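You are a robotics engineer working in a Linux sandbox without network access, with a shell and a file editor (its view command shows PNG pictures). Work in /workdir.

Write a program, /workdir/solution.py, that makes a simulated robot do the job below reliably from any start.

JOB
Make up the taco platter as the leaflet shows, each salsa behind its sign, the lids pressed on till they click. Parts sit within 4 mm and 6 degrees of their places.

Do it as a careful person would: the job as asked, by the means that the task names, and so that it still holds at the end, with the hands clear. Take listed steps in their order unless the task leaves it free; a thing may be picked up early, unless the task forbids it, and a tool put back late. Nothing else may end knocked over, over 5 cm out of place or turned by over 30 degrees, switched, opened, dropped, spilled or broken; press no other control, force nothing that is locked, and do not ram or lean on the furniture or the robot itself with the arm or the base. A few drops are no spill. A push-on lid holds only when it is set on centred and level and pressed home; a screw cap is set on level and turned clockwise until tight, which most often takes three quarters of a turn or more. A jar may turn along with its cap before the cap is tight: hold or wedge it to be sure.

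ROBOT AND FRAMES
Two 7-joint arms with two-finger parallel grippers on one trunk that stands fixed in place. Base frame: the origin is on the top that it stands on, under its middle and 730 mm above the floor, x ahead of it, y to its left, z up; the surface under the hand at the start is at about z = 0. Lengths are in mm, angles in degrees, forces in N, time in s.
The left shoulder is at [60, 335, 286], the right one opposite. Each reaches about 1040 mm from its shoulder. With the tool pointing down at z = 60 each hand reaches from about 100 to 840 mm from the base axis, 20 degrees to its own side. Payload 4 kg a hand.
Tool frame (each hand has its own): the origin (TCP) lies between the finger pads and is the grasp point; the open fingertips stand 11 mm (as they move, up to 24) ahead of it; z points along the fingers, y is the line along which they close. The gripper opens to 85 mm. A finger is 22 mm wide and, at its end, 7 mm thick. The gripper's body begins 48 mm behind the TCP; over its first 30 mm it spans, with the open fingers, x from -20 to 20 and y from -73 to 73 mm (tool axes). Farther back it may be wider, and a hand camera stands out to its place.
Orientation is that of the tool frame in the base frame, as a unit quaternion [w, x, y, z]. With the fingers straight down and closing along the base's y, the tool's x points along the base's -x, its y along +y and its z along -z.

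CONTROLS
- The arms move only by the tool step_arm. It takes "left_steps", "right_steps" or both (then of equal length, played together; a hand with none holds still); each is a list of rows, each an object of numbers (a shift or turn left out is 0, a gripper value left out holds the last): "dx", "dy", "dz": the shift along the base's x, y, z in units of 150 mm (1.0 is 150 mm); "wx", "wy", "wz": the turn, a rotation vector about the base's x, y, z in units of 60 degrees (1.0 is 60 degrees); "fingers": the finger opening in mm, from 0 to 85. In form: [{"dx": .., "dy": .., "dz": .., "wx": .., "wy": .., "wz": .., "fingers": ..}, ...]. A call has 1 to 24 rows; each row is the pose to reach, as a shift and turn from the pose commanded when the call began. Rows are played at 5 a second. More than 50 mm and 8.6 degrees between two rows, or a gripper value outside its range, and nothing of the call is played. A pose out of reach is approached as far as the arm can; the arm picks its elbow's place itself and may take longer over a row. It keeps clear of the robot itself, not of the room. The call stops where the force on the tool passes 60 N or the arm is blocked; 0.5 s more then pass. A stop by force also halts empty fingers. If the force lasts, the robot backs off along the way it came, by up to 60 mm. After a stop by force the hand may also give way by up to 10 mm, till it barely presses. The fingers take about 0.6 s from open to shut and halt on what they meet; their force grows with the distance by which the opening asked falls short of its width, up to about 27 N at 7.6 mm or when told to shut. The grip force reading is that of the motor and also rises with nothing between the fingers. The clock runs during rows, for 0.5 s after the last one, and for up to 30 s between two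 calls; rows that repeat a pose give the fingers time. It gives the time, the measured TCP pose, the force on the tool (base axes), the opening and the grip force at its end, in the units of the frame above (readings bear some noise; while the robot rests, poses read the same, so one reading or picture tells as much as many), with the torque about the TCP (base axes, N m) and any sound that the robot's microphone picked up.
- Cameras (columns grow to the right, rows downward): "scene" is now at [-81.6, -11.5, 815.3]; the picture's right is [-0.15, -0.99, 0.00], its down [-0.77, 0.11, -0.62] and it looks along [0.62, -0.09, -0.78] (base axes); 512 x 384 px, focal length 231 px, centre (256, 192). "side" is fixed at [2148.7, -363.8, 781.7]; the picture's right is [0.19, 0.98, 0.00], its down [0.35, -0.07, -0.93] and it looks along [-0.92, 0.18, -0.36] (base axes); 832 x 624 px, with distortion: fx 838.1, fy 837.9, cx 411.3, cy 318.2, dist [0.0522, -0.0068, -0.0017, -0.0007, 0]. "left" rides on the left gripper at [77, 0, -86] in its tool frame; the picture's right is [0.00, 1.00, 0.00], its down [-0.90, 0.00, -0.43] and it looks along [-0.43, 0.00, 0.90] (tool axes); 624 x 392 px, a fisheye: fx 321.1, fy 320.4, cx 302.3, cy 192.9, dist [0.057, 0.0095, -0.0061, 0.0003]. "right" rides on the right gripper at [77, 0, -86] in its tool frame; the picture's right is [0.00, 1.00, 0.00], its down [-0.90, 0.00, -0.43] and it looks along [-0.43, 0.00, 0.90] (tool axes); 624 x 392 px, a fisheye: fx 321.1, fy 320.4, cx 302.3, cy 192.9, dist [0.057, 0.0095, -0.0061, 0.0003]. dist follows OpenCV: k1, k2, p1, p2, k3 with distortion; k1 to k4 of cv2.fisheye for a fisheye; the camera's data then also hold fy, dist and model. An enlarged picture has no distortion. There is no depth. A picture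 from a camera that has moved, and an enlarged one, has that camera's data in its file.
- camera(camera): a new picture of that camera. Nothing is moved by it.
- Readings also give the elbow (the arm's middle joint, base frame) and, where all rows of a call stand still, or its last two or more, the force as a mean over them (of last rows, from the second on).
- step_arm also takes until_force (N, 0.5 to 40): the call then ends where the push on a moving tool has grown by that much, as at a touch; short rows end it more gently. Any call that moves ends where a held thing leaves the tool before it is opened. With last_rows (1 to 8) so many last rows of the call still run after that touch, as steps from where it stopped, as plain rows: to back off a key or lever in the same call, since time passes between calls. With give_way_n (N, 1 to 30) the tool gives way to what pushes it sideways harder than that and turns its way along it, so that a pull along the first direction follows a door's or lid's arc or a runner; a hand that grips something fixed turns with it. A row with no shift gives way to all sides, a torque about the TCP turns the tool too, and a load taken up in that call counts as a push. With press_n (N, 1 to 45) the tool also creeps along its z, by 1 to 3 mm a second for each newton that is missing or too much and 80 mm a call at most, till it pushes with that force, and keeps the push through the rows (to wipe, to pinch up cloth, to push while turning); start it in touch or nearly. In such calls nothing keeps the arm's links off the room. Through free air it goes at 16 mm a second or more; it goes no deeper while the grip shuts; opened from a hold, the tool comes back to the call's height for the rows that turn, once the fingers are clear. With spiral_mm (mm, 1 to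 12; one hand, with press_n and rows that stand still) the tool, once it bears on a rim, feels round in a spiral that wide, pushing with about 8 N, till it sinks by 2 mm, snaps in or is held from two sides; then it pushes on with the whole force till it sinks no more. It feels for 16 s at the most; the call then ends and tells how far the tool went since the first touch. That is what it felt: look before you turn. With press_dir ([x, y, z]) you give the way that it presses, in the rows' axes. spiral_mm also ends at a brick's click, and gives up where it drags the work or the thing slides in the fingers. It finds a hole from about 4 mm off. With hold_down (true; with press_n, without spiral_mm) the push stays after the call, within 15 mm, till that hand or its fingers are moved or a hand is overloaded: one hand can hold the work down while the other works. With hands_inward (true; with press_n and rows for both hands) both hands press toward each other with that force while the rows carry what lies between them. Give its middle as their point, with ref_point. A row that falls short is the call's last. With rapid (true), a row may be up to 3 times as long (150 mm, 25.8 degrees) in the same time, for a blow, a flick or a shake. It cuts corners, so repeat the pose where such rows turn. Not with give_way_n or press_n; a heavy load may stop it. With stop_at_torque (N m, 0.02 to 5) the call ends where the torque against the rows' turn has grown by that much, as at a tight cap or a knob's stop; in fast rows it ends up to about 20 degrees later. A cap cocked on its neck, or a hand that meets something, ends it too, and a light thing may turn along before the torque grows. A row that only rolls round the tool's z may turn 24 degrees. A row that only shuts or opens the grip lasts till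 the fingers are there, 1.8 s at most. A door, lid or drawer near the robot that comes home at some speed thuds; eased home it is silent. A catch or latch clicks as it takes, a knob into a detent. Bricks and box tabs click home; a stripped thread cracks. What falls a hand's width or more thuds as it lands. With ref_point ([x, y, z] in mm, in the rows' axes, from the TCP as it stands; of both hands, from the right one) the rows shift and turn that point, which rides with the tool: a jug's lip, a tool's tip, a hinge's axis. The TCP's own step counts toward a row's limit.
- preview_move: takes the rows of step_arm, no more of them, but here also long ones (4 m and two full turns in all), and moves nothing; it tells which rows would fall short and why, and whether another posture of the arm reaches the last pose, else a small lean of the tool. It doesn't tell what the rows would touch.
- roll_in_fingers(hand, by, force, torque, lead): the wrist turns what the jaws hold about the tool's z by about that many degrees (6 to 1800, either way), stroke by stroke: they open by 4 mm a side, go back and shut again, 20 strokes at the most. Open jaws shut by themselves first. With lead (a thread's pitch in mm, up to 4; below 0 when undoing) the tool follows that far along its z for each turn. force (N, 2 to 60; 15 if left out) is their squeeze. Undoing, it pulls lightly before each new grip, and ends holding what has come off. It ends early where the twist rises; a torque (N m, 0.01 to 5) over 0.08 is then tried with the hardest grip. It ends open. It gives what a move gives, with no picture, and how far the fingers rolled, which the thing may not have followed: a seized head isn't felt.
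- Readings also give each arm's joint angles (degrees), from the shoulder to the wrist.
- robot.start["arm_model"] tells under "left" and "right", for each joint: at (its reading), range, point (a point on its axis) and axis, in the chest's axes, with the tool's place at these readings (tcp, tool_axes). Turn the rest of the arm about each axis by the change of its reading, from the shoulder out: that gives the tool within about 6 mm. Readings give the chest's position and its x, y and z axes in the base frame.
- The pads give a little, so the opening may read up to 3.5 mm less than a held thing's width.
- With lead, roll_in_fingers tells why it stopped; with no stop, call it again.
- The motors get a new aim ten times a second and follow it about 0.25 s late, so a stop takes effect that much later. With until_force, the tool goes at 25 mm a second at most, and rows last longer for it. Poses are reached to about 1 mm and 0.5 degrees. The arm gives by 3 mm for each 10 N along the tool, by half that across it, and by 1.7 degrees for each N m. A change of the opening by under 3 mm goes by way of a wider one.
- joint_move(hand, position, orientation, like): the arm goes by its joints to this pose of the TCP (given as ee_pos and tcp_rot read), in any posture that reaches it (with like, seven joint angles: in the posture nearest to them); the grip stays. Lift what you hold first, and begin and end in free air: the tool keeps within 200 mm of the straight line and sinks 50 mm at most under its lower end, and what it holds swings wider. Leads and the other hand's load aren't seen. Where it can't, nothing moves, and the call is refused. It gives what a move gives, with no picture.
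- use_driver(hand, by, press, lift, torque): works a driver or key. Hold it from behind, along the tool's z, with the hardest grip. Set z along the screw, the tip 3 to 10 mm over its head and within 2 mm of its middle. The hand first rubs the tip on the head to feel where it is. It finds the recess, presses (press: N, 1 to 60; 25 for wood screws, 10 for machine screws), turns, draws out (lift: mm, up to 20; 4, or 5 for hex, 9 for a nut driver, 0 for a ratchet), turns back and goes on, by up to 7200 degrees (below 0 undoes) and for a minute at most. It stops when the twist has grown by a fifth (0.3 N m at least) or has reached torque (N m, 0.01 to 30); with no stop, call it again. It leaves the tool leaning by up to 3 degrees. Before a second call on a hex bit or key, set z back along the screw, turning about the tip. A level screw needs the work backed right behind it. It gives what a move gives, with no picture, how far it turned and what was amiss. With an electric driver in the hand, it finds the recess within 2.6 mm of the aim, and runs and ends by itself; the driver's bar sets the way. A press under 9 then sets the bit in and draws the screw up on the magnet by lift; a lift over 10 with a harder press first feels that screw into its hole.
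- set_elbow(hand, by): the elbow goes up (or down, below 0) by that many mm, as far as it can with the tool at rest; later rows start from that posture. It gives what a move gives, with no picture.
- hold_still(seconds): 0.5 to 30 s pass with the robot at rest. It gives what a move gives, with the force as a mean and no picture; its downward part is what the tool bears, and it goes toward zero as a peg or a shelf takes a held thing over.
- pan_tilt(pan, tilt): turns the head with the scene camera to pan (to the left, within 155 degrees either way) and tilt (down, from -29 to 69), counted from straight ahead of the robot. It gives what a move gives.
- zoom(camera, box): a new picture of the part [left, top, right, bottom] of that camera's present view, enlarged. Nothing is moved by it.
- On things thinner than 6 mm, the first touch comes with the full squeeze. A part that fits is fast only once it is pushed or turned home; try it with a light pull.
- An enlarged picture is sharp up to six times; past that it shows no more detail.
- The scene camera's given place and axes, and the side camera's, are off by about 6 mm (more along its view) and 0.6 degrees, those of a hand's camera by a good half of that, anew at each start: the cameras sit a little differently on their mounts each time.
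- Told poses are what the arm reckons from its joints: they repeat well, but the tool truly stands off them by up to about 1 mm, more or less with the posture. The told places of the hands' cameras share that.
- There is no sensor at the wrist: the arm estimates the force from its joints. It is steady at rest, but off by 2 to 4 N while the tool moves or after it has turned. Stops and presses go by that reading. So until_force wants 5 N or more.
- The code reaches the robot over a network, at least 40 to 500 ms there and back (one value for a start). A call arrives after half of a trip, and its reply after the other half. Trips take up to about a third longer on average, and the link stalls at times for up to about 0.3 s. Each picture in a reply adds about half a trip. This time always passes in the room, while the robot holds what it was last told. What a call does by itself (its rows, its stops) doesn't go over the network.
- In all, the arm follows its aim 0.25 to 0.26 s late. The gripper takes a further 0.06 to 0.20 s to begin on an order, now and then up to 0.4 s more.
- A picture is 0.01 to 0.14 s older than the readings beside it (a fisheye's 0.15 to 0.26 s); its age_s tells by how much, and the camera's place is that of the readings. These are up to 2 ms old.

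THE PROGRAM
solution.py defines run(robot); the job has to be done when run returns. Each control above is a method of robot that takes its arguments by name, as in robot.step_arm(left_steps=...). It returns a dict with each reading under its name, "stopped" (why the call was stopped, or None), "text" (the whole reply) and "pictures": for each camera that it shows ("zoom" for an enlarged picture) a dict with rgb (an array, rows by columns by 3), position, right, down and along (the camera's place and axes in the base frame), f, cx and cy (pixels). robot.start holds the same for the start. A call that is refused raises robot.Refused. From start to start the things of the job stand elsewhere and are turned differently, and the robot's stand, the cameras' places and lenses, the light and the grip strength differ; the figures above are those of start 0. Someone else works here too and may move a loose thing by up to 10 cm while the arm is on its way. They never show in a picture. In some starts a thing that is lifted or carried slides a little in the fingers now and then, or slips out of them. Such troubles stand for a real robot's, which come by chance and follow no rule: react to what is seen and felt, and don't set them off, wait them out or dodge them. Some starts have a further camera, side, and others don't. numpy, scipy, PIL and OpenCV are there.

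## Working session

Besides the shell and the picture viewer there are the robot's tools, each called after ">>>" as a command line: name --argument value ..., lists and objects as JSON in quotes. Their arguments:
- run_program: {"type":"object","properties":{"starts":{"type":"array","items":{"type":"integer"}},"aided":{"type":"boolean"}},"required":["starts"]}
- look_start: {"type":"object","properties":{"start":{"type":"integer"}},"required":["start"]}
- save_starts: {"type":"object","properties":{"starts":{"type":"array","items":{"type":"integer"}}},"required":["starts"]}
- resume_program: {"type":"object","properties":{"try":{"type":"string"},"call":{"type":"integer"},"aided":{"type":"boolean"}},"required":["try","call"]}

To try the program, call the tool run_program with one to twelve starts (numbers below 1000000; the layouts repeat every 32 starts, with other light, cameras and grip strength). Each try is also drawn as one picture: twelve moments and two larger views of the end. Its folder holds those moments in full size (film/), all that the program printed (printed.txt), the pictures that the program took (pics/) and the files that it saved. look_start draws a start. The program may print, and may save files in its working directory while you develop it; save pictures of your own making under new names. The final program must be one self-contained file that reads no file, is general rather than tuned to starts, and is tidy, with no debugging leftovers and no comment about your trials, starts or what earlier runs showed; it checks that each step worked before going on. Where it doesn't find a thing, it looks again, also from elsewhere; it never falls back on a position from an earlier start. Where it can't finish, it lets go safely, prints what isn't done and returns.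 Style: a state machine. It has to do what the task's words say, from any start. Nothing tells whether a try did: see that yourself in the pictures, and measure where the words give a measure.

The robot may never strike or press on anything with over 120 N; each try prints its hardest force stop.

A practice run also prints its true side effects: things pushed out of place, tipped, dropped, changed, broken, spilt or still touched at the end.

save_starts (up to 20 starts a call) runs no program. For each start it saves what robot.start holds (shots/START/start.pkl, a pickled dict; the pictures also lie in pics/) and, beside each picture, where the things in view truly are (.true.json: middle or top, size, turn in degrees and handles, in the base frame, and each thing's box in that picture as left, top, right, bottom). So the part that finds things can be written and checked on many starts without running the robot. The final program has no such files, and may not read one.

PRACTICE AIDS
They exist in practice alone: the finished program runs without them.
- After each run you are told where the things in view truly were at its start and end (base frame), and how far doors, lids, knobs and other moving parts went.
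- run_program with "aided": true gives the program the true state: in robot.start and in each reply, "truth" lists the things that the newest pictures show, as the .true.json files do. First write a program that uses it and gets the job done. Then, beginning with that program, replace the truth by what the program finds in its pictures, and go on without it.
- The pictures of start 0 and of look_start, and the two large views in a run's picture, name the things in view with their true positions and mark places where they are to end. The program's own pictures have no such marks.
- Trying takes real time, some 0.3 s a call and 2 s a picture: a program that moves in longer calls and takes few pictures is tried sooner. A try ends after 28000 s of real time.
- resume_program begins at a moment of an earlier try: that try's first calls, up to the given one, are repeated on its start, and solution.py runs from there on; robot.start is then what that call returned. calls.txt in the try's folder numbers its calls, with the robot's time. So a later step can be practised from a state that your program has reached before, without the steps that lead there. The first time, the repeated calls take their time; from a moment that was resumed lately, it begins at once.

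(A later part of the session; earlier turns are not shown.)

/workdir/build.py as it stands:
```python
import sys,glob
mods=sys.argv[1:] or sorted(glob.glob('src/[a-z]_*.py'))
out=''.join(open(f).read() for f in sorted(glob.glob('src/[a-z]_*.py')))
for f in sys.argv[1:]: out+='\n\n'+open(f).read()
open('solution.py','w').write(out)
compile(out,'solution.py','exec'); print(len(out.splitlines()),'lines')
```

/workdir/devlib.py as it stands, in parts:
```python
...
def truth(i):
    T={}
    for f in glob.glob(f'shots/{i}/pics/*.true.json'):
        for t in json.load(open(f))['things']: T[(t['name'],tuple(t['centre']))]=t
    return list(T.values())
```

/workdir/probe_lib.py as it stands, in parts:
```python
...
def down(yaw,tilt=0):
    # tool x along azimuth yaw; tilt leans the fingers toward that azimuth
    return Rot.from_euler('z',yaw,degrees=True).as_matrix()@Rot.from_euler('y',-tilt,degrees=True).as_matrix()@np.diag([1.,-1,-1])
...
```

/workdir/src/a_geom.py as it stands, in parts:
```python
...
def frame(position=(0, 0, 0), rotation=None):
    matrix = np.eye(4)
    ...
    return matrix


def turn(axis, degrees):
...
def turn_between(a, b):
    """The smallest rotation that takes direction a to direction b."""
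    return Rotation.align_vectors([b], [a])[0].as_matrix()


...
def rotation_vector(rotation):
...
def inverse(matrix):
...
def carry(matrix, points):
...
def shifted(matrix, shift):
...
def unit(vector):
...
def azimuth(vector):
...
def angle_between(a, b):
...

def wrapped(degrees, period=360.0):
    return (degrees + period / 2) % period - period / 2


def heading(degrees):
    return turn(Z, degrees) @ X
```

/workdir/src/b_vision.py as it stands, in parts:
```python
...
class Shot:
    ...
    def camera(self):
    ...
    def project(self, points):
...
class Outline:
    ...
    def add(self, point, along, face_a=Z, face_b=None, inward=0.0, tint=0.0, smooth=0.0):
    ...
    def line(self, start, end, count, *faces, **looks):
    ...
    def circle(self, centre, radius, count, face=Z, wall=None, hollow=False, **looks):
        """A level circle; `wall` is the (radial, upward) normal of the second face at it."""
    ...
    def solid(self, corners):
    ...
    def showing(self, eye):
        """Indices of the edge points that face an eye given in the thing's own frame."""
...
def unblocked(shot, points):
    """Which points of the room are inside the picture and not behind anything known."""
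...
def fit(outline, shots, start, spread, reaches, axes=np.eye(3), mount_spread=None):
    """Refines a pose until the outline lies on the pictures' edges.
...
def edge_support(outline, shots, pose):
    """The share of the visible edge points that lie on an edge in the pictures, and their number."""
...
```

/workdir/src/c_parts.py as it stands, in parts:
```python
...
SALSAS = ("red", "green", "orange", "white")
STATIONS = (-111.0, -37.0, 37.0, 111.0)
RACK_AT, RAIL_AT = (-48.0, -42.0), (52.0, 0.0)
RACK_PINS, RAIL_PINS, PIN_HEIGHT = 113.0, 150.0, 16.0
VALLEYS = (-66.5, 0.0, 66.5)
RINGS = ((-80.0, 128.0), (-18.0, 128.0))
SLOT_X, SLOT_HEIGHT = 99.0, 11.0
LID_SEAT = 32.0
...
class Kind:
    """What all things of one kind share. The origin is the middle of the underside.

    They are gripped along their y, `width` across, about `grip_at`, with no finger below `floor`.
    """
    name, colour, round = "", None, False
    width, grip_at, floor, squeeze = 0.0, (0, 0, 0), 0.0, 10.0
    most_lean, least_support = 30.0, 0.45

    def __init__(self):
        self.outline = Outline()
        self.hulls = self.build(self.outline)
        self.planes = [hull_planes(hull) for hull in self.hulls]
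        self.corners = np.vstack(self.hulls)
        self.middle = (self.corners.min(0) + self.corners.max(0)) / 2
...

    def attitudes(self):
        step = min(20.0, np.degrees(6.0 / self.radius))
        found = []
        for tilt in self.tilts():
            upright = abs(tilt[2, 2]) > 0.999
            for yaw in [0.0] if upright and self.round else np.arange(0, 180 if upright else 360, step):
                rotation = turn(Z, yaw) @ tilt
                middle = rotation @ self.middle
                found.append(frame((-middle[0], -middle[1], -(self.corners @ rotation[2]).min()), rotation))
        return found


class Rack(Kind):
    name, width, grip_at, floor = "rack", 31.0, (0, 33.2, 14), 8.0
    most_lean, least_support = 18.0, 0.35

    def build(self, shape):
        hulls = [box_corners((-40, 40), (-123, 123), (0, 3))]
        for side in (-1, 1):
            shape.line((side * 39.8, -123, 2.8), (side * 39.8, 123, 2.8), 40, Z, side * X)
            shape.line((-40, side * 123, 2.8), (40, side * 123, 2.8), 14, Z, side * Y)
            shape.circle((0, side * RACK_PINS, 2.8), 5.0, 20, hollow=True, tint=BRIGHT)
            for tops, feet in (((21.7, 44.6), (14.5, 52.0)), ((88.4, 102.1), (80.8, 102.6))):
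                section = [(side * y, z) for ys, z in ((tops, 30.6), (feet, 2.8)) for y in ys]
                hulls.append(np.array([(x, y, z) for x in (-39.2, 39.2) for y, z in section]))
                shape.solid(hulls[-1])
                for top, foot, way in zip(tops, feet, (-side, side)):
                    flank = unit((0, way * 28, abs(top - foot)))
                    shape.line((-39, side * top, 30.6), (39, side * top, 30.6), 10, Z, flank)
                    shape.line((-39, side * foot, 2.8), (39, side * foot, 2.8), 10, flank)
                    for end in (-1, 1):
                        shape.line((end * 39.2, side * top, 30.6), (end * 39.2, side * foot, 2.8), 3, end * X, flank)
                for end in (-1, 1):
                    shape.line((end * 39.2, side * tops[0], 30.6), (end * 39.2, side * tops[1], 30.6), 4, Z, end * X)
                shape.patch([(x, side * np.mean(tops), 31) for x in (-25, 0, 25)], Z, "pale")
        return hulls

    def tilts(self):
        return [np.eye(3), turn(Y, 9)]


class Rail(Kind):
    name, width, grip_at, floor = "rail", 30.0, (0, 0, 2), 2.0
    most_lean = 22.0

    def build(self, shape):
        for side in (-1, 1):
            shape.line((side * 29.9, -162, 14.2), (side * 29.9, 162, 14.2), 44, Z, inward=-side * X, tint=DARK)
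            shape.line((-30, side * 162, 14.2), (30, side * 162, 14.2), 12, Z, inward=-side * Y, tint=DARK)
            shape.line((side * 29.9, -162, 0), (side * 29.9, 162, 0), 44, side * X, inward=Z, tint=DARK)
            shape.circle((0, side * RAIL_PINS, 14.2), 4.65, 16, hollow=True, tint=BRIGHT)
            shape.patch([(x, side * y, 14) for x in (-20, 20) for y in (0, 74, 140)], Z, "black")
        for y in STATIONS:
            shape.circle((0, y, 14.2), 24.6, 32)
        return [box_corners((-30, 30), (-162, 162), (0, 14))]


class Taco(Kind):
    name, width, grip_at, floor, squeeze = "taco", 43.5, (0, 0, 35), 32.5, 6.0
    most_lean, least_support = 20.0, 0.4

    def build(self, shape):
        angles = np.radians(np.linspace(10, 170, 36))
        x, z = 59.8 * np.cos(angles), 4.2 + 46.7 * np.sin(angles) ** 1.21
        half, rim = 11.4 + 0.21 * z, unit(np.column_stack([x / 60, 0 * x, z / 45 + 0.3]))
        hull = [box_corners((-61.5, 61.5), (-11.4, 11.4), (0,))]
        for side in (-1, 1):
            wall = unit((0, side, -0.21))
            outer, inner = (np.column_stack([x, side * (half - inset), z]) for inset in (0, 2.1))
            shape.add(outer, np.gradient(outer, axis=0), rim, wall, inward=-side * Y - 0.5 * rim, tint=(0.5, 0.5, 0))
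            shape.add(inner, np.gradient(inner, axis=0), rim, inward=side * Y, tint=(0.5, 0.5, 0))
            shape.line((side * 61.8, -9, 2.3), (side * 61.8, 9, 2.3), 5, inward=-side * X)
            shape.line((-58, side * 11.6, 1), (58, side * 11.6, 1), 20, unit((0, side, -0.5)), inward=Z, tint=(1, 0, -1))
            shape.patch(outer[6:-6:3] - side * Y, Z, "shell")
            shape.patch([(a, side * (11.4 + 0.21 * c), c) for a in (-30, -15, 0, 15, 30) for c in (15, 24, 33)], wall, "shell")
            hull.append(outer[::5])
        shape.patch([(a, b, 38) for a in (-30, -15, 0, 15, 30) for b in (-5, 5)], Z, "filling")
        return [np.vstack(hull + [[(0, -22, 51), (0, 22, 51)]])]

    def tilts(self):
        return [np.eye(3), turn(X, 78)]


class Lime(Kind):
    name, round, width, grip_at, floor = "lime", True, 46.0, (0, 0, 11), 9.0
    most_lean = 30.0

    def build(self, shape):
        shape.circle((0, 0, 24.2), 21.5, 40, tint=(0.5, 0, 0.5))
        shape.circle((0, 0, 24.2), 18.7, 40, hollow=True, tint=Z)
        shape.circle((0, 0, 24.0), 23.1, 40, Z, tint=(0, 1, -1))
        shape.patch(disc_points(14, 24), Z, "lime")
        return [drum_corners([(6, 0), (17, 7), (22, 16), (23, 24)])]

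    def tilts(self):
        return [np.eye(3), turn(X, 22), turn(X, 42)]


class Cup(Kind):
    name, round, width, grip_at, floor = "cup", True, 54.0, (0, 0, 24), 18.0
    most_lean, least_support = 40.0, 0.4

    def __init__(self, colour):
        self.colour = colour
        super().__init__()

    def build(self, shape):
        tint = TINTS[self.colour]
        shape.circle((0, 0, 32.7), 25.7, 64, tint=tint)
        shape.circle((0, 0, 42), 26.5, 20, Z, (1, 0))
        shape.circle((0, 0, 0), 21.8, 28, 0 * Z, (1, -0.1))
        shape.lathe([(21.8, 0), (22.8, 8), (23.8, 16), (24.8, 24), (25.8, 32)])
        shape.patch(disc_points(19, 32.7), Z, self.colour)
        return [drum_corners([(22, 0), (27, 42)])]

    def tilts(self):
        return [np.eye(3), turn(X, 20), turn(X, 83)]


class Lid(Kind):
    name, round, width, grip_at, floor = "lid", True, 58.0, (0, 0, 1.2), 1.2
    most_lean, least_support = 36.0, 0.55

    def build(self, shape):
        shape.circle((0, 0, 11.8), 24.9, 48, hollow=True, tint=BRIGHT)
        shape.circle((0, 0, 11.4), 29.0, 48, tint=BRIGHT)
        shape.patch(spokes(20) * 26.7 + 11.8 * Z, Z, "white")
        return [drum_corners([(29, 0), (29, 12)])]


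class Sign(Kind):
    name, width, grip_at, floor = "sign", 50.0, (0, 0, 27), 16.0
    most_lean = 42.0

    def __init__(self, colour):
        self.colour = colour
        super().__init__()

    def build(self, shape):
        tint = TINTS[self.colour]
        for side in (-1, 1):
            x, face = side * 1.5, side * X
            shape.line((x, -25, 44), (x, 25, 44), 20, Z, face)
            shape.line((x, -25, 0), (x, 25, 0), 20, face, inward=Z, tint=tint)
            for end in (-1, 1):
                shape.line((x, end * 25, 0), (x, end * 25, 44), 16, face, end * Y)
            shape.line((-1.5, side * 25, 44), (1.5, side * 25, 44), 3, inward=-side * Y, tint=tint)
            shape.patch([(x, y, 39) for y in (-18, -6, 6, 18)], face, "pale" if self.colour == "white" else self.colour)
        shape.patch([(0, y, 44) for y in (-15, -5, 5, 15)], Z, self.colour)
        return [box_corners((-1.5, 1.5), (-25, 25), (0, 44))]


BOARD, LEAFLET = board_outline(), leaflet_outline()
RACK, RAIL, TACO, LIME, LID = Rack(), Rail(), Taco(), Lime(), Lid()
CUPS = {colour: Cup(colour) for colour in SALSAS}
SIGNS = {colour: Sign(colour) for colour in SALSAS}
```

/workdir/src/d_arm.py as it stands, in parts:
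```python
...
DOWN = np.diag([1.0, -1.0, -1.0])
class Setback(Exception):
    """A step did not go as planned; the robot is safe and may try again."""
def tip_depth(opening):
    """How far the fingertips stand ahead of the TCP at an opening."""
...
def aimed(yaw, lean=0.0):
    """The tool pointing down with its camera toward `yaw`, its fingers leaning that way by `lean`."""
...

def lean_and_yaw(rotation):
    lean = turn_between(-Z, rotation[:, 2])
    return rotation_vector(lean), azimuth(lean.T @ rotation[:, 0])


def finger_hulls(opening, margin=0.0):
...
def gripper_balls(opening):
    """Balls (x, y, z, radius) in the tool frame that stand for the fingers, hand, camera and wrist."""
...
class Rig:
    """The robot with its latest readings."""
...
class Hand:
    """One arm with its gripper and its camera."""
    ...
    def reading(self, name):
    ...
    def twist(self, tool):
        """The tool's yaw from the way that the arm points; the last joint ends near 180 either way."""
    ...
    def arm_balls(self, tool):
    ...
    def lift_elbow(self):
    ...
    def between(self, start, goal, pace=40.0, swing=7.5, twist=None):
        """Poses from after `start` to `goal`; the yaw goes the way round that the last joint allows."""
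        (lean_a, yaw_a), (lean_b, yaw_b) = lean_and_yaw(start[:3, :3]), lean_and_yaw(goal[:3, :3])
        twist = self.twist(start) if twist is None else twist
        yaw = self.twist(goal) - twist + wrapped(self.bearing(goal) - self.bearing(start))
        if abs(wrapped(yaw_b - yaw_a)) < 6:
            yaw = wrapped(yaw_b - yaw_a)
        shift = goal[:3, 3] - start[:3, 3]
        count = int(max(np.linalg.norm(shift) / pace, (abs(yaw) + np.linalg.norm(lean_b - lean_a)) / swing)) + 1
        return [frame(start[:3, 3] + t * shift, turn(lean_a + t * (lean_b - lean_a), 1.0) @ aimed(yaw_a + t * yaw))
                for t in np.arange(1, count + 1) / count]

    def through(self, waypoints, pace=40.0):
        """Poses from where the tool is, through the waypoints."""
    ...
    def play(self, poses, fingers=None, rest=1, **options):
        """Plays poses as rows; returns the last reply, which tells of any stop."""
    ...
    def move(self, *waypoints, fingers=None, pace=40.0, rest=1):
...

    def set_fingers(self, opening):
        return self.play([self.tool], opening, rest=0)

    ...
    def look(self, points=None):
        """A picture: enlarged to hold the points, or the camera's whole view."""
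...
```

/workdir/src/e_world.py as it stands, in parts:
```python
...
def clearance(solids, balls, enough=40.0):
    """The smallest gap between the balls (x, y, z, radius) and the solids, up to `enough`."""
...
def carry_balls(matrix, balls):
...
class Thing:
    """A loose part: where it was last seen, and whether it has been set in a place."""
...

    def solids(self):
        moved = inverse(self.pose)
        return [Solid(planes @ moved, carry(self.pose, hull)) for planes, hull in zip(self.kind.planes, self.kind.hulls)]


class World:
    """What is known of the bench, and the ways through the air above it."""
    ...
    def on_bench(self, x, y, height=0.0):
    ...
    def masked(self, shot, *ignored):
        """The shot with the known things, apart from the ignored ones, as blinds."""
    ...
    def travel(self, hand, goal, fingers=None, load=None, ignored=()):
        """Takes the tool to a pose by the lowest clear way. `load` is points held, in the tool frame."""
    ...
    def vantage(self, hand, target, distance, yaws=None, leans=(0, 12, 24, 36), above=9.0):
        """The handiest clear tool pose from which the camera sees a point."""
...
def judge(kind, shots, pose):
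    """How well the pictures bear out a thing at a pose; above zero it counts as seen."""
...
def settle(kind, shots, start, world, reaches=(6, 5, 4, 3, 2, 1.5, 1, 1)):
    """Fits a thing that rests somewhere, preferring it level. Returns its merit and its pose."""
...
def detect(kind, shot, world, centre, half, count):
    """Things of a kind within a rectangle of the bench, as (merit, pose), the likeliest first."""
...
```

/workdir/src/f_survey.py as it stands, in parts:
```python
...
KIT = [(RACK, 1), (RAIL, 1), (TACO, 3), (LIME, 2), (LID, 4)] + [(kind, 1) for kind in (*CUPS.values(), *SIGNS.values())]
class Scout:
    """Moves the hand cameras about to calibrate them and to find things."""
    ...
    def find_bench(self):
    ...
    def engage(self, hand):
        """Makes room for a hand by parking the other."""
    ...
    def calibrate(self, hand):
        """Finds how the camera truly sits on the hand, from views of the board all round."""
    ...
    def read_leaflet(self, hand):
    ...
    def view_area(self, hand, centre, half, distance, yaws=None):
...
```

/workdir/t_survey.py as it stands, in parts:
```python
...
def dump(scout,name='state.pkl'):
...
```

View /workdir/view/a.png

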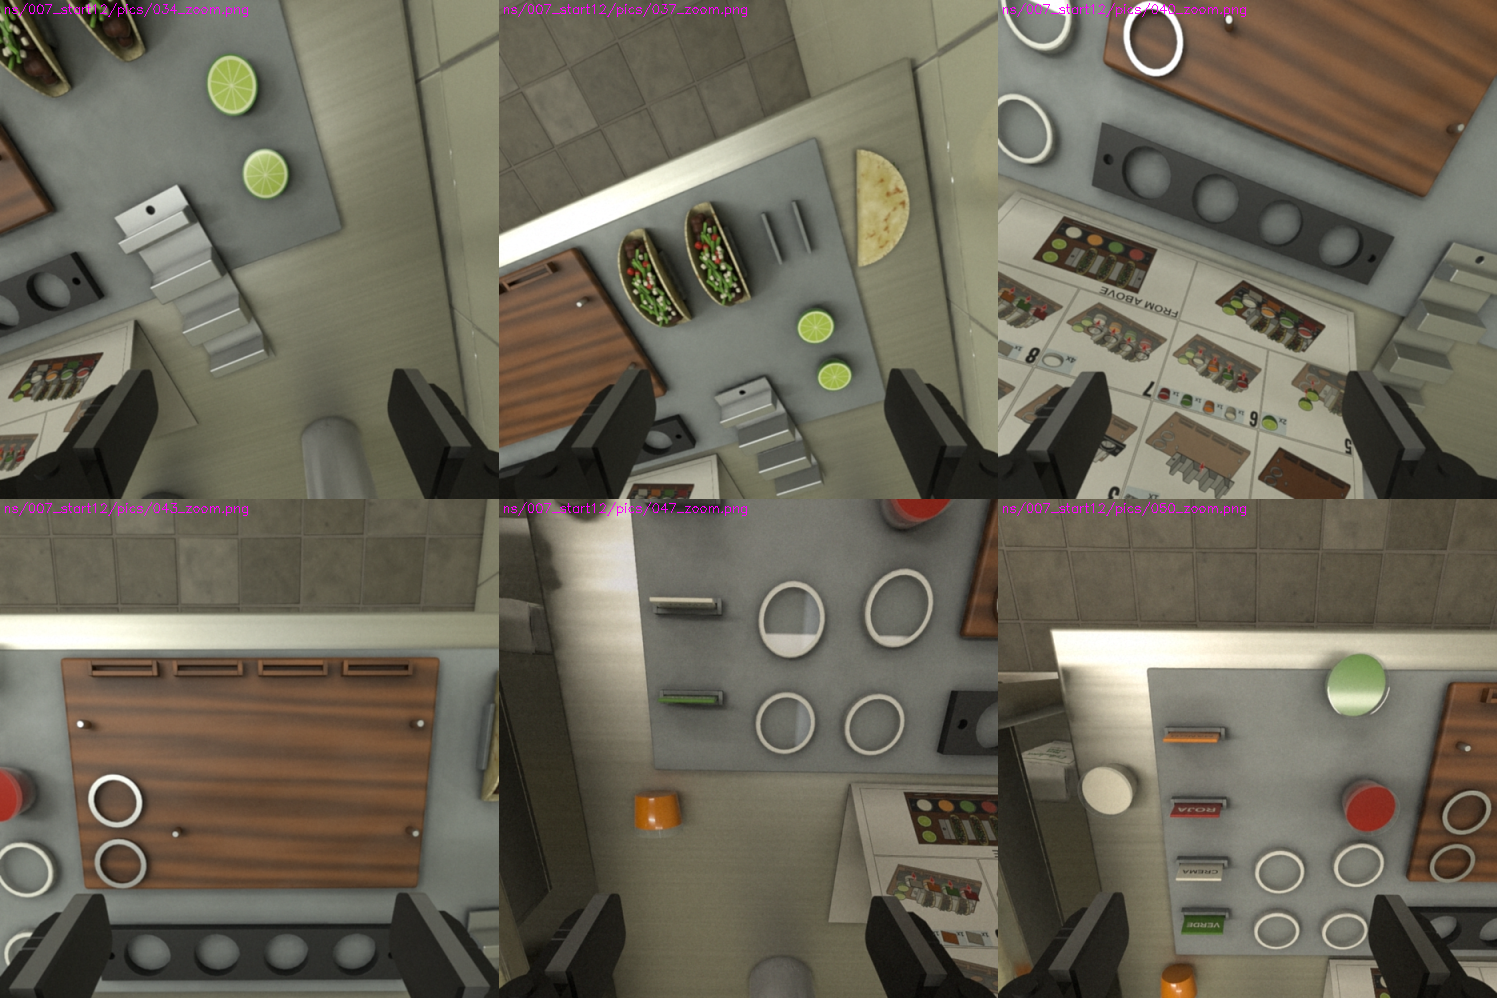

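```bash
cd /workdir && python - <<'E'
import re
def sub(f,a,b,n=1):
    s=open(f).read(); assert a in s,(f,a); open(f,'w').write(s.replace(a,b) if n==0 else s.replace(a,b,n))
# geometry
sub('src/a_geom.py','''    return Rotation.align_vectors([b], [a])[0].as_matrix()''','''    return turn(unit(np.cross(unit(a), unit(b))), angle_between(a, b))''')
sub('src/a_geom.py','''def heading(degrees):''','''def spin(degrees):
    return frame(rotation=turn(Z, degrees))


def heading(degrees):''')
# lean interpolated in the yaw frame
sub('src/d_arm.py','''def lean_and_yaw(rotation):
    lean = turn_between(-Z, rotation[:, 2])
    return rotation_vector(lean), azimuth(lean.T @ rotation[:, 0])''','''def lean_and_yaw(rotation):
    """Splits a tool's rotation into a lean (a rotation vector in the yawed frame) and a yaw."""
    lean = turn_between(-Z, rotation[:, 2])
    yaw = azimuth(lean.T @ rotation[:, 0])
    return rotation_vector(lean) @ turn(Z, yaw), yaw''')
sub('src/d_arm.py','''turn(lean_a + t * (lean_b - lean_a), 1.0) @ aimed(yaw_a + t * yaw))''','''turn(Z, yaw_a + t * yaw) @ turn(lean_a + t * (lean_b - lean_a), 1.0) @ DOWN)''')
# kinds
sub('src/c_parts.py','''    They are gripped along their y, `width` across, about `grip_at`, with no finger below `floor`.
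    """
    name, colour, round = "", None, False
    width, grip_at, floor, squeeze = 0.0, (0, 0, 0), 0.0, 10.0''','''    They are gripped along their y, `width` across, with the pads about one of `grip_at` and the
    fingertips down to `floor`; `squeeze` is how much less than that width the fingers are asked for.
    """
    name, colour, round = "", None, False
    width, grip_at, floor, squeeze = 0.0, (), 0.0, 10.0''')
sub('src/c_parts.py','"rack", 31.0, (0, 33.2, 14), 8.0','"rack", 34.0, ((0, -33.2, 18), (0, 33.2, 18)), 8.0')
sub('src/c_parts.py','"rail", 30.0, (0, 0, 2), 2.0','"rail", 30.0, ((0, 0, 10),), 3.0')
sub('src/c_parts.py','"taco", 43.5, (0, 0, 35), 32.5, 6.0','"taco", 43.5, ((0, 0, 47),), 33.0, 6.0')
sub('src/c_parts.py','"lime", True, 46.0, (0, 0, 11), 9.0','"lime", True, 46.0, ((0, 0, 21),), 10.0')
sub('src/c_parts.py','"cup", True, 54.0, (0, 0, 24), 18.0','"cup", True, 54.0, ((0, 0, 39),), 23.0')
sub('src/c_parts.py','"lid", True, 58.0, (0, 0, 1.2), 1.2','"lid", True, 58.0, ((0, 0, 10),), 1.5')
sub('src/c_parts.py','"sign", 50.0, (0, 0, 27), 16.0','"sign", 50.0, ((0, 0, 35),), 21.0')
sub('src/c_parts.py','''    def attitudes(self):''','''    def spins(self):
        """The turns about its own axis that leave it looking the same."""
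        return np.arange(0, 360, 15 if self.round else 180)

    def attitudes(self):''')
E
cat > src/g_grips.py <<'E'


# ---------------------------------------------------------------- choosing how to hold a thing

CRUISE = 96.0


class Place:
    """Where a thing is to rest: an offset from a landmark, which is another place or the board.

    `lip` is how far above its seat the thing first meets what guides it in.
    """

    def __init__(self, name, kind, offset, lip, landmark=None):
        self.name, self.kind, self.offset, self.lip, self.landmark = name, kind, frame(offset), lip, landmark
        self.thing = None

    def pose(self, world):
        return (world.board if self.landmark is None else self.landmark.thing.pose) @ self.offset


class Grip:
    """One way to take a thing and set it down: `hold` is the tool's pose in the thing's frame.

    The spins turn that frame about its own axis; the gaps are the fingers' room on either side.
    """

    def __init__(self, cost, hand, hold, take, put):
        self.cost, self.hand, self.hold = cost, hand, hold
        (self.take_spin, self.take_gap), (self.put_spin, self.put_gap) = take, put


def hold_on(kind, contact, lean):
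    """The tool's pose on a thing, with the pads' lowest corner at its floor and close under the contact."""
    rotation = aimed(0.0, lean)
    sin, cos, way = np.sin(np.radians(abs(lean))), np.cos(np.radians(lean)), 1.0 if lean >= 0 else -1.0
    depth = (contact[2] - kind.floor - 11 * sin) / cos
    ahead = max(depth * sin - 11 * cos, -2.5 * cos / max(sin, 1e-6))
    corner = np.array([contact[0] + way * ahead, contact[1], kind.floor])
    return frame(corner - rotation @ (-way * 11, 0, tip_depth(kind.width)), rotation)


def over(tool, load=None):
    """The tool raised until its fingers and its load clear everything that stands on the bench."""
    points = np.array([(x, y, 24.0) for x in (-11, 11) for y in (-45, 45)])
    lowest = carry(tool, points if load is None else np.vstack([points, load]))[:, 2].min()
    return shifted(tool, max(CRUISE - lowest, 12.0) * Z)


def rate(hand, tool, width, load, solids):
    """The cost of gripping or letting go at a tool pose, and the gap that the fingers can open by."""
    high = over(tool, load)
    strain = max(hand.strain(tool), hand.strain(high))
    if strain > 1:
        return np.inf, 0.0
    ramp = [shifted(tool, rise * Z) for rise in (0, 10, 22, 40)] + [high]
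    fixed = np.vstack([carry_balls(tool, gripper_balls(width)), hand.arm_balls(tool), hand.arm_balls(high)])
    best = (np.inf, 0.0)
    for gap in (9.0, 6.0, 3.5):
        body = gripper_balls(width + 2 * gap)
        room = clearance(solids, np.vstack([fixed] + [carry_balls(pose, body) for pose in ramp]), 4.0)
        if room > -3:
            best = min(best, (6 * strain ** 2 + 0.35 * (9 - gap) + 0.7 * (4 - room) ** 2, gap))
        if room >= 4:
            break
    return best


def plan_grip(world, hands, thing, target):
    """The best grip by which one hand can bring a thing to a pose, or None."""
    kind, solids, best = thing.kind, world.solids(thing), None
    leans = np.linspace(-kind.most_lean, kind.most_lean, 2 * int(kind.most_lean / 5) + 1)
    for lean, contact, hand in itertools.product(sorted(leans, key=abs), kind.grip_at, hands):
        hold = hold_on(kind, contact, lean)
        load = carry(inverse(hold), kind.corners)
        base = 6 * (lean / kind.most_lean) ** 2 + 0.04 * max(0.0, -lean)

        def ranked(pose, spins, bound):
            options = []
            for degrees in spins:
                tool = pose @ spin(degrees) @ hold
                slant = angle_between(tool[:3, 2], -Z)
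                ease = 0.006 * abs(hand.twist(tool)) + (slant / 40) ** 2 + 20 * tool[2, 1] ** 2
                options.append((ease + 6 * hand.strain(tool) ** 2, ease, degrees, tool))
            found = (bound, None)
            for least, ease, degrees, tool in sorted(options, key=lambda option: option[0]):
                if least < found[0]:
                    cost, gap = rate(hand, tool, kind.width, load, solids)
                    found = min(found, (cost + ease, (degrees, gap)), key=lambda option: option[0])
            return found

        for spins in [[degrees] for degrees in kind.spins()] if kind.name == "sign" else [kind.spins()]:
            bound = (best.cost if best else 60.0) - base
            put_cost, put = ranked(target, spins, bound) if bound > 0 else (0.0, None)
            take_cost, take = ranked(thing.pose, spins, bound - put_cost) if put else (0.0, None)
            if take:
                best = Grip(base + put_cost + take_cost, hand, hold, take, put)
    return best


def platter(order):
    """The places of the platter, as the leaflet's steps in their order."""
    rack, rail = Place("rack", RACK, (*RACK_AT, 0), PIN_HEIGHT), Place("rail", RAIL, (*RAIL_AT, 0), PIN_HEIGHT)
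    tacos = [Place("taco", TACO, (0, y, 3), 28.0, rack) for y in VALLEYS[::-1]]
    limes = [Place("lime", LIME, (x, y, 0), 7.0) for x, y in RINGS[::-1]]
    cups = [Place(f"{colour} cup", CUPS[colour], (0, y, 0), 14.0, rail) for colour, y in zip(order, STATIONS)]
    lids = [Place(f"lid of the {cup.name}", LID, (0, 0, LID_SEAT), 10.0, cup) for cup in cups]
    signs = [Place(f"{colour} sign", SIGNS[colour], (SLOT_X, y, 0), SLOT_HEIGHT) for colour, y in zip(order, STATIONS)]
    return [[rack], [rail], tacos, limes, cups, lids, signs]
E
cat > devworld.py <<'E'
# builds a World from truth (dev only)
def things_from_truth(T):
    out=[]
    for t in T:
        n=t['name']; w=n.split()
        k={'rack':RACK,'rail':RAIL,'taco':TACO,'half':LIME}.get(w[-1]) or (CUPS if w[-1]=='cup' else SIGNS if w[-1]=='sign' else {}).get(w[0])
        if k is None: continue
        yaw=t['yaw']+(-90 if k in (RACK,RAIL) or k.name=='sign' else 90 if k is TACO else 0)
        if k.name=='sign': yaw=wrapped(yaw,180)
        R=turn(Z,yaw)@turn(X,t['tilt'] if t['tilt']>60 else 0)
        out.append(Thing(k,frame(np.array(t['centre'])-R@k.middle,R)))
    return out
E
cat > p1.py <<'E'
from geofit import *
from devlib import truth
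import time
exec(open('devworld.py').read())
class R: pass
def setup(i):
    r=R(); r.start=pickle.load(open(f'shots/{i}/start.pkl','rb')); rig=Rig(r); T=truth(i)
    b=[t for t in T if 'board' in t['name']][0]
    w=World(frame(b['centre'],turn(Z,wrapped(b['yaw']-90,180)))); w.things=things_from_truth(T)
    w.leaflet=frame(w.on_bench(-260,0,3),turn(Y,-30))
    w.things+=[Thing(LID,frame(w.on_bench(x,y,12))) for x in (-188,-100) for y in (235,322)]
    return rig,w
if __name__=='__main__':
  for i in map(int,sys.argv[1:]):
    rig,w=setup(i); t0=time.time(); line=[]
    for step in platter(SALSAS):
        for p in step:
            c=[t for t in w.things if t.kind is p.kind and t.place is None]
            if not c: line.append(p.kind.name+':absent'); continue
            t=c[0]; g=plan_grip(w,rig.hands.values(),t,p.pose(w))
            line.append(p.kind.name[:3]+':'+('NONE(%d)'%t.tilt if g is None else '%s%.0f/%.0f'%(g.hand.side[0].upper(),-lean_and_yaw(g.hold[:3,:3])[0][1],g.cost)))
            t.pose=p.pose(w); t.place=p; p.thing=t
    print(i,w.board[:2,3],' '.join(line),round(time.time()-t0))
E
(python p1.py $(seq 0 15) > /tmp/a.txt & python p1.py $(seq 16 31) > /tmp/b.txt; wait); cat /tmp/a.txt /tmp/b.txt | sed 's/[a-z][a-z][a-z]://g'
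```

```text
0 [629. -89.] R-0/0 R6/1 R-0/0 R-0/0 R-0/0 R5/0 R-0/0 R25/3 L20/2 L15/1 L10/1 R-0/3 R5/3 R5/3 L5/3 L42/13 R37/10 L21/4 L16/2 5
1 [665. -25.] R-0/0 R11/3 R-0/1 R-0/0 R-0/0 R15/2 R5/0 R25/4 L20/2 L25/3 L-10/3 R5/3 R15/5 L15/5 L10/4 L42/10 L32/7 L21/4 L16/3 5
2 [565. -25.] R-0/1 R-0/0 R-0/0 R-0/0 R-0/0 R-0/0 R-0/0 L15/1 L5/1 L-0/0 L-0/0 R-0/3 L5/3 L-0/2 L-0/3 L26/4 L11/4 L5/2 L-0/1 4
3 [715. -75.] R-0/0 R17/4 R10/2 R10/2 R5/2 R15/2 R5/1 L40/9 L30/6 L25/4 L20/2 R10/4 R15/5 R21/6 L21/6 NONE(0) L42/15 L37/7 L32/6 4
4 [627. -66.] R-0/0 R6/1 R-0/0 R-0/0 R-0/0 R5/0 R-0/1 L25/4 L20/2 L10/1 L5/0 R-0/3 R5/3 R5/3 L5/3 L42/11 L26/11 L21/3 L16/2 5
5 [573. -16.] L6/1 R-0/0 R-0/0 R-0/0 R-0/0 R-0/1 R5/2 L15/1 L5/0 L-0/0 L-0/0 R-0/3 L5/3 L-0/2 L-0/3 L26/4 L11/4 L11/2 L5/1 7
6 [615. -75.] R-0/0 R-0/0 R-0/0 R-0/0 R-0/0 R5/0 R-0/0 R25/3 L20/2 L20/3 L5/0 R-0/3 R5/3 R5/3 L5/3 L37/10 L26/12 L21/3 L16/2 4
7 [615. -75.] R-0/0 R-0/0 R-0/2 R-0/0 R-0/0 R5/0 R-0/0 R15/1 L20/2 R5/0 L5/0 R-0/3 R5/3 R5/3 L5/3 L42/10 L26/11 L21/3 L16/2 4
8 [565. -25.] R-0/0 R-0/0 R-0/0 R-0/0 R-0/0 R-0/0 R-0/1 L25/3 L5/0 L-0/0 L-0/0 R-0/3 L5/3 L-0/2 L-0/3 L26/4 L11/3 L5/1 L-0/1 6
9 [615. -25.] R-0/0 R6/1 R-0/0 R-0/0 R-0/0 R5/0 R-0/0 R20/2 L15/1 L5/1 L-0/1 R-0/3 R10/4 L5/3 L-0/3 L32/6 L21/4 L16/2 L11/2 6
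10 [565. -75.] R-0/0 R-0/0 R-0/0 R-0/0 R-0/0 R-0/1 R-0/0 R-0/0 L10/1 L-5/2 L-0/0 R-0/3 R-0/3 R-0/3 L-0/3 L32/6 L16/9 L11/2 L5/1 7
11 [565. -25.] R-6/2 R-0/0 R-0/0 R-0/0 R-0/0 R-0/0 R-0/0 L15/1 L5/0 L-0/0 L-0/0 R-0/3 L5/3 L-0/2 L-0/3 L26/4 L11/4 L5/2 L-0/1 4
12 [615.  25.] L-0/0 L6/1 NONE(78) R-0/0 R-0/0 R10/1 R5/0 L15/1 L10/1 R40/46 L-0/0 R10/3 L5/4 L-0/3 L-0/3 L26/4 L16/3 L11/2 L5/1 6
13 [665. -25.] R-0/0 R11/3 NONE(78) R-0/0 R-0/0 R15/2 R10/1 R20/2 L20/3 L15/1 L15/1 R5/3 R15/5 L15/5 L10/4 L42/10 L32/7 L21/4 L16/3 5
14 [ 665. -125.] R-0/0 R6/1 R5/1 R-0/0 R-0/0 R5/0 R-0/0 R35/7 L30/5 L25/3 L15/2 R5/3 R5/3 R10/4 R15/5 NONE(0) R37/7 L37/7 L26/5 5
15 [615. -75.] R-0/1 R-0/0 R-0/0 R-0/0 R-0/0 R5/0 R-0/0 R-0/0 L20/2 L10/1 L5/0 R-0/3 R5/3 R5/3 L5/3 L42/10 L26/12 L21/3 L16/2 5
16 [565. -25.] R-0/1 R-0/0 NONE(78) R-0/0 R-0/0 R-0/0 L-0/0 L15/1 L5/0 L-0/0 L-0/0 R-0/3 L5/3 L-0/2 L-0/3 L26/4 L11/4 L5/2 L-0/1 5
17 [624. -44.] R-0/0 R6/1 R-0/1 R-0/0 R-0/0 R5/0 R-0/0 R20/2 L15/1 L10/1 L5/0 R-0/3 R10/3 R10/4 L5/3 L37/8 L21/7 L16/3 L11/2 4
18 [615. -25.] R-0/0 R6/1 R-0/0 R-0/0 R-0/0 R5/1 R-0/0 R5/0 L15/1 NONE(83) L5/0 R-0/3 R15/4 L5/3 L-0/3 L32/6 L21/4 L16/2 L11/2 5
19 [615. -75.] R-0/0 R-0/0 R-0/0 R-0/0 R-0/0 R5/0 R-0/0 L25/4 L20/2 L10/1 L5/0 R-0/3 R5/3 R5/3 L5/3 L37/10 L21/10 L21/3 L11/2 4
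20 [626.  74.] R-0/0 L6/1 R5/1 R-0/0 R-0/0 R20/4 L5/0 L15/1 L5/0 L-0/0 L10/1 R15/4 L5/3 L-0/3 L-0/3 L21/2 L16/3 L11/2 L5/1 4
21 [617. -77.] R-0/0 R-0/0 R-0/0 R-0/0 R-0/0 R-0/0 R-0/0 L25/4 L20/2 R5/0 L5/0 R-0/3 R5/3 R5/3 L5/3 L42/11 L26/12 L21/3 L16/2 5
22 [615.  25.] R-0/1 L6/1 R-0/0 R-0/0 R-0/0 R15/2 R5/2 L15/1 L10/1 L5/1 L-0/1 R10/3 L5/4 L5/3 L-0/3 L26/4 L16/3 L11/2 L5/1 5
23 [ 665. -125.] R-0/0 R6/1 NONE(0) R-0/0 R-0/0 R5/0 R-0/0 R15/1 L30/5 L25/3 L15/1 R5/3 R5/3 R10/4 R15/5 NONE(0) R37/7 L37/7 L26/5 4
24 [665.  25.] R-0/0 L11/3 R-0/3 R-0/0 R-0/0 R20/4 R10/1 L20/3 L15/1 L-10/3 L-5/2 R10/4 L15/5 L10/4 L5/3 L32/6 L26/5 L21/3 L16/2 5
25 [565. -25.] R-6/1 R-0/0 R10/3 R-0/0 R-0/0 R-0/0 R-0/0 L15/1 L5/1 L-0/0 L-0/0 R-0/3 L5/3 L-0/2 L-0/3 L26/4 L11/4 L5/2 L-0/1 5
26 [665. -25.] R-0/0 R11/2 NONE(85) R-0/0 R-0/0 R15/2 R5/0 L25/4 L25/3 L15/1 L10/1 R5/3 R15/5 L15/5 L10/4 L42/10 L32/7 L21/4 L16/3 5
27 [565. -25.] R-0/0 R-0/0 R-0/0 R-0/0 R-0/0 L10/1 R5/2 L15/1 L5/0 L-0/0 L-0/0 R-0/3 L5/3 L-0/2 L-0/3 L26/4 L11/4 L5/2 L-0/1 7
28 [715. -75.] R-0/1 R17/4 R10/2 R10/2 R5/2 R15/2 R5/1 L40/9 L30/6 L25/3 L20/2 R10/4 R15/5 R21/6 L21/6 NONE(0) L42/15 L37/7 L32/6 5
29 [565. -25.] R-0/0 R-0/0 NONE(78) R-0/0 R-0/0 R5/2 R-0/0 L15/1 L5/0 L-0/0 L-0/0 R-0/3 L5/3 L-0/2 L-0/3 L26/4 L11/4 L5/2 L-0/1 5
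30 [ 665. -125.] R-0/0 R6/1 R10/2 R-0/0 R-0/0 R5/0 R-0/0 L40/8 R15/1 NONE(83) L15/1 R5/3 R5/3 R10/4 R15/5 NONE(0) R37/7 L37/7 L26/5 6
31 [679. -41.] R-0/0 R11/3 R-0/5 R-0/0 R-0/0 R15/2 R5/0 L30/5 L25/3 R15/2 L15/1 R5/3 R15/6 R15/6 L10/5 L42/13 L32/8 L26/5 L21/3 5
```

```bash
cd /workdir && python - <<'E'
def sub(f,a,b,n=1):
    s=open(f).read(); assert a in s,(f,a); open(f,'w').write(s.replace(a,b) if n==0 else s.replace(a,b,n))
sub('src/d_arm.py','''    def set_fingers(self, opening):''','''    def trim(self, goal):
        """Takes out what is left between the tool and a pose near by."""
        for _ in range(3):
            tool = self.tool
            if np.linalg.norm(goal[:3, 3] - tool[:3, 3]) < 0.25 and angle_apart(goal, tool) < 0.12:
                break
            self.move(goal)

    def feel(self, goal, force, pace=5.0):
        """Goes gently toward a pose; returns whether something was met on the way."""
        return bool(self.play(self.through([goal], pace), until_force=force)["stopped"])

    def set_fingers(self, opening):''')
sub('src/a_geom.py','''def wrapped(''','''def angle_apart(a, b):
    return float(np.linalg.norm(rotation_vector(a[:3, :3] @ b[:3, :3].T)))


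def wrapped(''')
sub('src/e_world.py','''    def solids(self):
        moved''','''    def surroundings(self, margin):
        corners = carry(self.pose, self.kind.corners)
        return np.vstack([corners + margin * way for way in (X, -X, Y, -Y)])

    def solids(self):
        moved''')
E
cat > src/h_porter.py <<'E'


# ---------------------------------------------------------------- taking and placing

class Porter:
    """Takes one thing at a time and sets it down. `held` is its pose in the tool frame."""

    def __init__(self, scout):
        self.scout, self.world = scout, scout.world
        self.thing = self.grip = self.held = None

    @property
    def hand(self):
        return self.grip.hand

    @property
    def load(self):
        return carry(self.held, self.thing.kind.corners)

    def measure(self, thing, shots):
        shots = [self.world.masked(shot, thing) for shot in shots]
        merit, pose = settle(thing.kind, shots, thing.pose, self.world)
        if min(merit, judge(thing.kind, shots[-1:], pose)) < 0:
            raise Setback(f"the {thing.kind.name} is not where it was")
        thing.pose = pose

    def approach(self, thing, grip):
        """Measures a thing from two sides and ends above it."""
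        self.thing, self.grip, world, hand = thing, grip, self.world, grip.hand
        self.scout.engage(hand)
        thing.pose = thing.pose @ spin(grip.take_spin)
        lean, yaw = lean_and_yaw((thing.pose @ grip.hold)[:3, :3])
        world.travel(hand, world.vantage(hand, thing.middle, 190 + 0.6 * thing.kind.radius, [yaw], -lean[1] + np.array([0, 8, 16]), 14.0), fingers=85)
        hand.lift_elbow()
        far = hand.look(thing.surroundings(25))
        self.measure(thing, [far])
        world.travel(hand, over(thing.pose @ grip.hold), fingers=85)
        self.measure(thing, [far, hand.look(thing.surroundings(12))])

    def take(self):
        thing, grip, hand = self.thing, self.grip, self.hand
        goal = thing.pose @ grip.hold
        hand.move(over(goal), fingers=thing.kind.width + 2 * grip.take_gap, rest=3)
        hand.trim(over(goal))
        if hand.feel(goal, 7.0):
            raise Setback(f"the fingers met something beside the {thing.kind.name}")
        hand.trim(goal)
        hand.look(thing.surroundings(10))
        hand.set_fingers(thing.kind.width - thing.kind.squeeze)
        self.held = inverse(hand.tool) @ thing.pose
        self.held[1, 3] = inverse(grip.hold)[1, 3]
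        hand.move(shifted(hand.tool, 20 * Z), pace=8.0, rest=0)
        hand.move(over(hand.tool, self.load), pace=20.0)

    def see_load(self, shot):
        kind = self.thing.kind
        pose = fit(kind.outline, [shot], shot.tool @ self.held, (2, 0.6, 1.5, 1.5, 5, 1.5), (4, 3, 2, 1.5, 1, 1), shot.tool[:3, :3])
        self.held, self.thing.pose = inverse(shot.tool) @ pose, pose

    def see_place(self, place, shots):
        landmark = place.landmark.thing if place.landmark else None
        outline, start = (landmark.kind.outline, landmark.pose) if landmark else (BOARD, self.world.board)
        shots = [self.world.masked(shot, landmark, self.thing) for shot in shots]
        for shot in shots:
            carried = Thing(self.thing.kind, shot.tool @ self.held)
            shot.blinds += [solid.planes for solid in carried.solids() if carried.kind is not LID]
        return fit(outline, shots, start, (2, 2, 0.7, 0.15, 0.15, 0.5), (3, 2, 1.5, 1, 0.8)) @ place.offset

    def put(self, place):
        thing, grip, hand, world = self.thing, self.grip, self.hand, self.world
        seat, shots = place.pose(world) @ spin(grip.put_spin), []
        world.travel(hand, over(seat @ inverse(self.held), self.load), load=self.load, ignored=[thing])
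        for attempt in range(4):
            shots.append(hand.look(np.vstack([Thing(thing.kind, pose).surroundings(45) for pose in (seat, hand.tool @ self.held)])))
            self.see_load(shots[-1])
            seat = self.see_place(place, shots[-2:]) @ spin(grip.put_spin)
            if thing.kind.round:
                self.held = self.held @ spin(azimuth((inverse(thing.pose) @ seat)[:3, 0]))
            goal = shifted(seat @ inverse(self.held), (place.lip + 4) * Z)
            off = np.linalg.norm(carry(hand.tool, self.load) - carry(goal, self.load), axis=1).max()
            hand.move(goal, pace=15.0)
            hand.trim(goal)
            if off < 0.8:
                break
        goal = shifted(seat @ inverse(self.held), -0.5 * Z)
        met = hand.feel(goal, 6.0, 3.0)
        print("put", place.name, met, (hand.tool - goal)[:3, 3], hand.force)
        hand.look(thing.surroundings(30))
        return seat

    def release(self):
        hand = self.hand
        self.thing.pose = hand.tool @ self.held
        hand.set_fingers(self.thing.kind.width + 2 * self.grip.put_gap)
        hand.move(shifted(hand.tool, 20 * Z), pace=8.0, rest=0)
        hand.move(over(hand.tool), pace=20.0)
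        hand.set_fingers(85)
        self.held = None
        self.measure(self.thing, [hand.look(self.thing.surroundings(25))])
E
cat > harness.py <<'E'
# ---- dev harness (never in the final program)
import pickle, time, glob, os, io, sys
np.set_printoptions(suppress=True,precision=2,linewidth=220)
_KINDS={(k.name,k.colour):k for k,_ in KIT}
class _P(pickle.Pickler):
    def persistent_id(self,o):
        if isinstance(o,Kind): return (o.name,o.colour)
        if o is _DEV.get('robot'): return 'robot'
class _U(pickle.Unpickler):
    def persistent_load(self,p): return _DEV['robot'] if p=='robot' else _KINDS[tuple(p)]
    def find_class(self,m,n):
        return globals()[n] if n in globals() and isinstance(globals()[n],type) and not m.startswith(('numpy','scipy','builtins')) else super().find_class(m,n)
    
_DEV={'n':0,'k':0}
def _reduce(self): return (_mk,(type(self).__name__,),self.__dict__)
def _key(r): return '%.1f_%.1f_%.1f'%(r['t'],r['left_ee_pos'][0],r['right_ee_pos'][1])
def _freeze(o,seen):
    if isinstance(o,Kind): return ('K',o.name,o.colour)
    if o is _DEV['robot']: return ('R',)
    if isinstance(o,Shot): o._blurred={}
    if type(o).__name__ in globals() and type(o) is globals()[type(o).__name__] and hasattr(o,'__dict__') and not isinstance(o,(type,Exception)):
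        if hasattr(type(o),'__members__'): return ('E',type(o).__name__,o.name)
        if id(o) in seen: return ('ref',id(o))
        seen.add(id(o)); return ('O',type(o).__name__,id(o),{k:_freeze(v,seen) for k,v in o.__dict__.items() if k not in('pictures',)})
    if isinstance(o,dict): return ('D',type(o).__name__,[(_freeze(k,seen),_freeze(v,seen)) for k,v in o.items() if k not in ('pictures','truth')])
    if isinstance(o,(list,tuple,set)): return ('L',type(o).__name__,[_freeze(v,seen) for v in o])
    if callable(o) or isinstance(o,Exception): return ('V',None)
    return ('V',o)
def _thaw(f,made):
    if f[0]=='K': return _KINDS[f[1],f[2]]
    if f[0]=='R': return _DEV['robot']
    if f[0]=='E': return globals()[f[1]][f[2]]
    if f[0]=='ref': return made[f[1]]
    if f[0]=='O':
        o=made[f[2]]=object.__new__(globals()[f[1]]); o.__dict__.update({k:_thaw(v,made) for k,v in f[3].items()}); return o
    if f[0]=='D':
        import collections
        return (collections.Counter if f[1]=='Counter' else dict)({_thaw(k,made):_thaw(v,made) for k,v in f[2]})
    if f[0]=='L': return {'list':list,'tuple':tuple,'set':set}[f[1]](_thaw(v,made) for v in f[2])
    return f[1]
def checkpoint(obj,rig,label=''):
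    pickle.dump((_DEV['n'],_freeze(obj,set())),open('ck_%s.pkl'%_key(rig.readings),'wb')); print('== ck call',_DEV['n'],'t',round(rig.readings['t']),label,flush=True)
def restore(robot):
    _DEV['robot']=robot
    if robot.start['t']<0.5: return None
    fs=sorted(glob.glob('/workdir/runs/*/ck_%s.pkl'%_key(robot.start)))
    if not fs:
        c=[(abs(float(f.split('ck_')[1].split('_')[0])-robot.start['t']),f) for f in glob.glob('/workdir/runs/*/ck_*_%.1f_%.1f.pkl'%(robot.start['left_ee_pos'][0],robot.start['right_ee_pos'][1]))]
        fs=[min(c)[1]]
    _DEV['n'],f=pickle.load(open(fs[-1],'rb')); return _thaw(f,{})
_call=Rig.call
def _logged(self,control,**a):
    try: r=_call(self,control,**a)
    except Exception as e: print('  refused',control,e); raise
    _DEV['n']+=1
    if 'truth' in r: _DEV['truth']=r['truth']
    if control not in('zoom','camera'):
        side=a.get('hand') or ('left' if 'left_steps' in a else 'right')
        extra=[l for l in r['text'].splitlines() if any(w in l.lower() for w in('sound','click','thud','crack','heard'))]
        with open('log.txt','a') as f: print(_DEV['n'],round(r.get('t',0),1),control,side[0],len(a.get(side+'_steps',())),{k:v for k,v in a.items() if 'steps' not in k},r.get(side+'_ee_pos'),'F',r.get(side+'_wrist_force'),'w',r.get(side+'_width'),r.get(side+'_finger_force'),r['stopped'],extra,file=f)
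        if r['stopped'] or extra: print('  call',_DEV['n'],r['stopped'],extra)
    return r
Rig.call=_logged
_look=Hand.look
def _looked(self,points=None):
    s=_look(self,points); s.id=_DEV['n']
    pickle.dump(dict(side=self.side,tool=s.tool,opening=self.opening,mount=self.mount.copy(),gains=self.gains,joints=self.reading('joint angles'),elbow=self.reading('elbow')),open('pics/%03d.look'%s.id if os.path.isdir('pics') else 'look%03d.look'%s.id,'wb')); return s
Hand.look=_looked
def mark(shot,outline,pose,color=(255,0,255)):
    imgs=_DEV.setdefault('imgs',{})
    if shot.id not in imgs:
        if len(imgs)>6: imgs.pop(min(imgs))
        imgs[shot.id]=np.clip(shot.rgb,0,255).astype(np.uint8)[:,:,::-1].copy()
    img=imgs[shot.id]; W=carry(pose,outline.point[outline.showing(carry(inverse(pose),shot.camera[:3,3]))])
    if len(W): W=W[unblocked(shot,W)]
    for u in shot.project(W): cv2.circle(img,tuple(int(v) for v in np.round(u*8)),9,color,-1,cv2.LINE_AA,3)
    cv2.imwrite('m%04d.jpg'%shot.id,img,[1,90])
def six(m): return np.r_[m[:3,3],rotation_vector(m[:3,:3])]
def vs_truth(thing):
    T=_DEV.get('truth') or []
    if not T or thing.kind is LID: return ''
    t=min(T,key=lambda t:np.linalg.norm(np.array(t['centre'])-thing.middle))
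    return 'truth %s d=%s tilt %.1f/%s'%(t['name'],(thing.middle-t['centre']).round(1),thing.tilt,t['tilt'])
E
cat > t_place.py <<'E'
def _wrap():
    m,sl,sp=Porter.measure,Porter.see_load,Porter.see_place
    def measure(self,thing,shots):
        b=thing.pose.copy()
        try: m(self,thing,shots)
        finally:
            s=self.world.masked(shots[-1],thing); mark(s,thing.kind.outline,thing.pose)
            print('  measure',s.id,thing.kind.name,six(inverse(b)@thing.pose),'merit %.2f'%judge(thing.kind,[s],thing.pose),vs_truth(thing))
    def see_load(self,shot):
        b=self.held.copy(); sl(self,shot); mark(shot,self.thing.kind.outline,self.thing.pose)
        print('  load',shot.id,six(inverse(b)@self.held),'merit %.2f'%judge(self.thing.kind,[shot],self.thing.pose),vs_truth(self.thing))
    def see_place(self,place,shots):
        r=sp(self,place,shots); l=place.landmark.thing if place.landmark else None; o=l.kind.outline if l else BOARD
        s=self.world.masked(shots[-1],l,*([self.thing] if self.thing.kind is LID else [])); mark(s,o,r@inverse(place.offset),(0,255,0))
        print('  place',six(inverse(place.pose(self.world))@r),edge_support(o,[s],r@inverse(place.offset))); return r
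    Porter.measure,Porter.see_load,Porter.see_place=measure,see_load,see_place
_wrap()
def setup(robot):
    S=restore(robot)
    if S: S['rig'].readings.update(robot.start); return S
    rig=Rig(robot); sc=Scout(rig); sc.find_bench()
    for side in ('left','right'): sc.calibrate(rig.hands[side])
    sc.read_leaflet(rig.hands['right']); w=sc.world
    c=w.on_bench(-140,280,12); shot=sc.view_area(rig.hands['left'],c,np.array([130,130.]),300)
    w.things=things_from_truth(robot.start['truth'])+[Thing(LID,p) for _,p in detect(LID,shot,w,c,np.array([130,130.]),4)[:4]]
    S=dict(rig=rig,sc=sc,porter=Porter(sc),steps=platter(sc.order)); checkpoint(S,rig,'surveyed'); return S
def run(robot):
    S=setup(robot); rig,sc,po=S['rig'],S['sc'],S['porter']; w=sc.world
    for step in S['steps']:
        for p in step:
            if p.thing: continue
            t=[t for t in w.things if t.kind is p.kind and t.place is None][0]
            g=plan_grip(w,rig.hands.values(),t,p.pose(w)); print(p.name,g.hand.side,'lean',-lean_and_yaw(g.hold[:3,:3])[0][1].round(),g.take_spin,g.put_spin,g.take_gap,g.put_gap)
            po.approach(t,g); po.take(); print('  width',g.hand.opening,g.hand.reading('finger_force')); po.put(p)
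            checkpoint(S,rig,'held '+p.name)
            po.release()
            if not t.kind.round: t.pose=t.pose@spin(-g.put_spin)
            else: t.pose=t.pose@spin(azimuth((inverse(t.pose)@w.board)[:3,0]))
            p.thing,t.place=t,p; print('  result',six(inverse(p.pose(w))@t.pose))
            checkpoint(S,rig,'done '+p.name)
E
python build.py harness.py devworld.py t_place.py
```

```text
1613 lines
```

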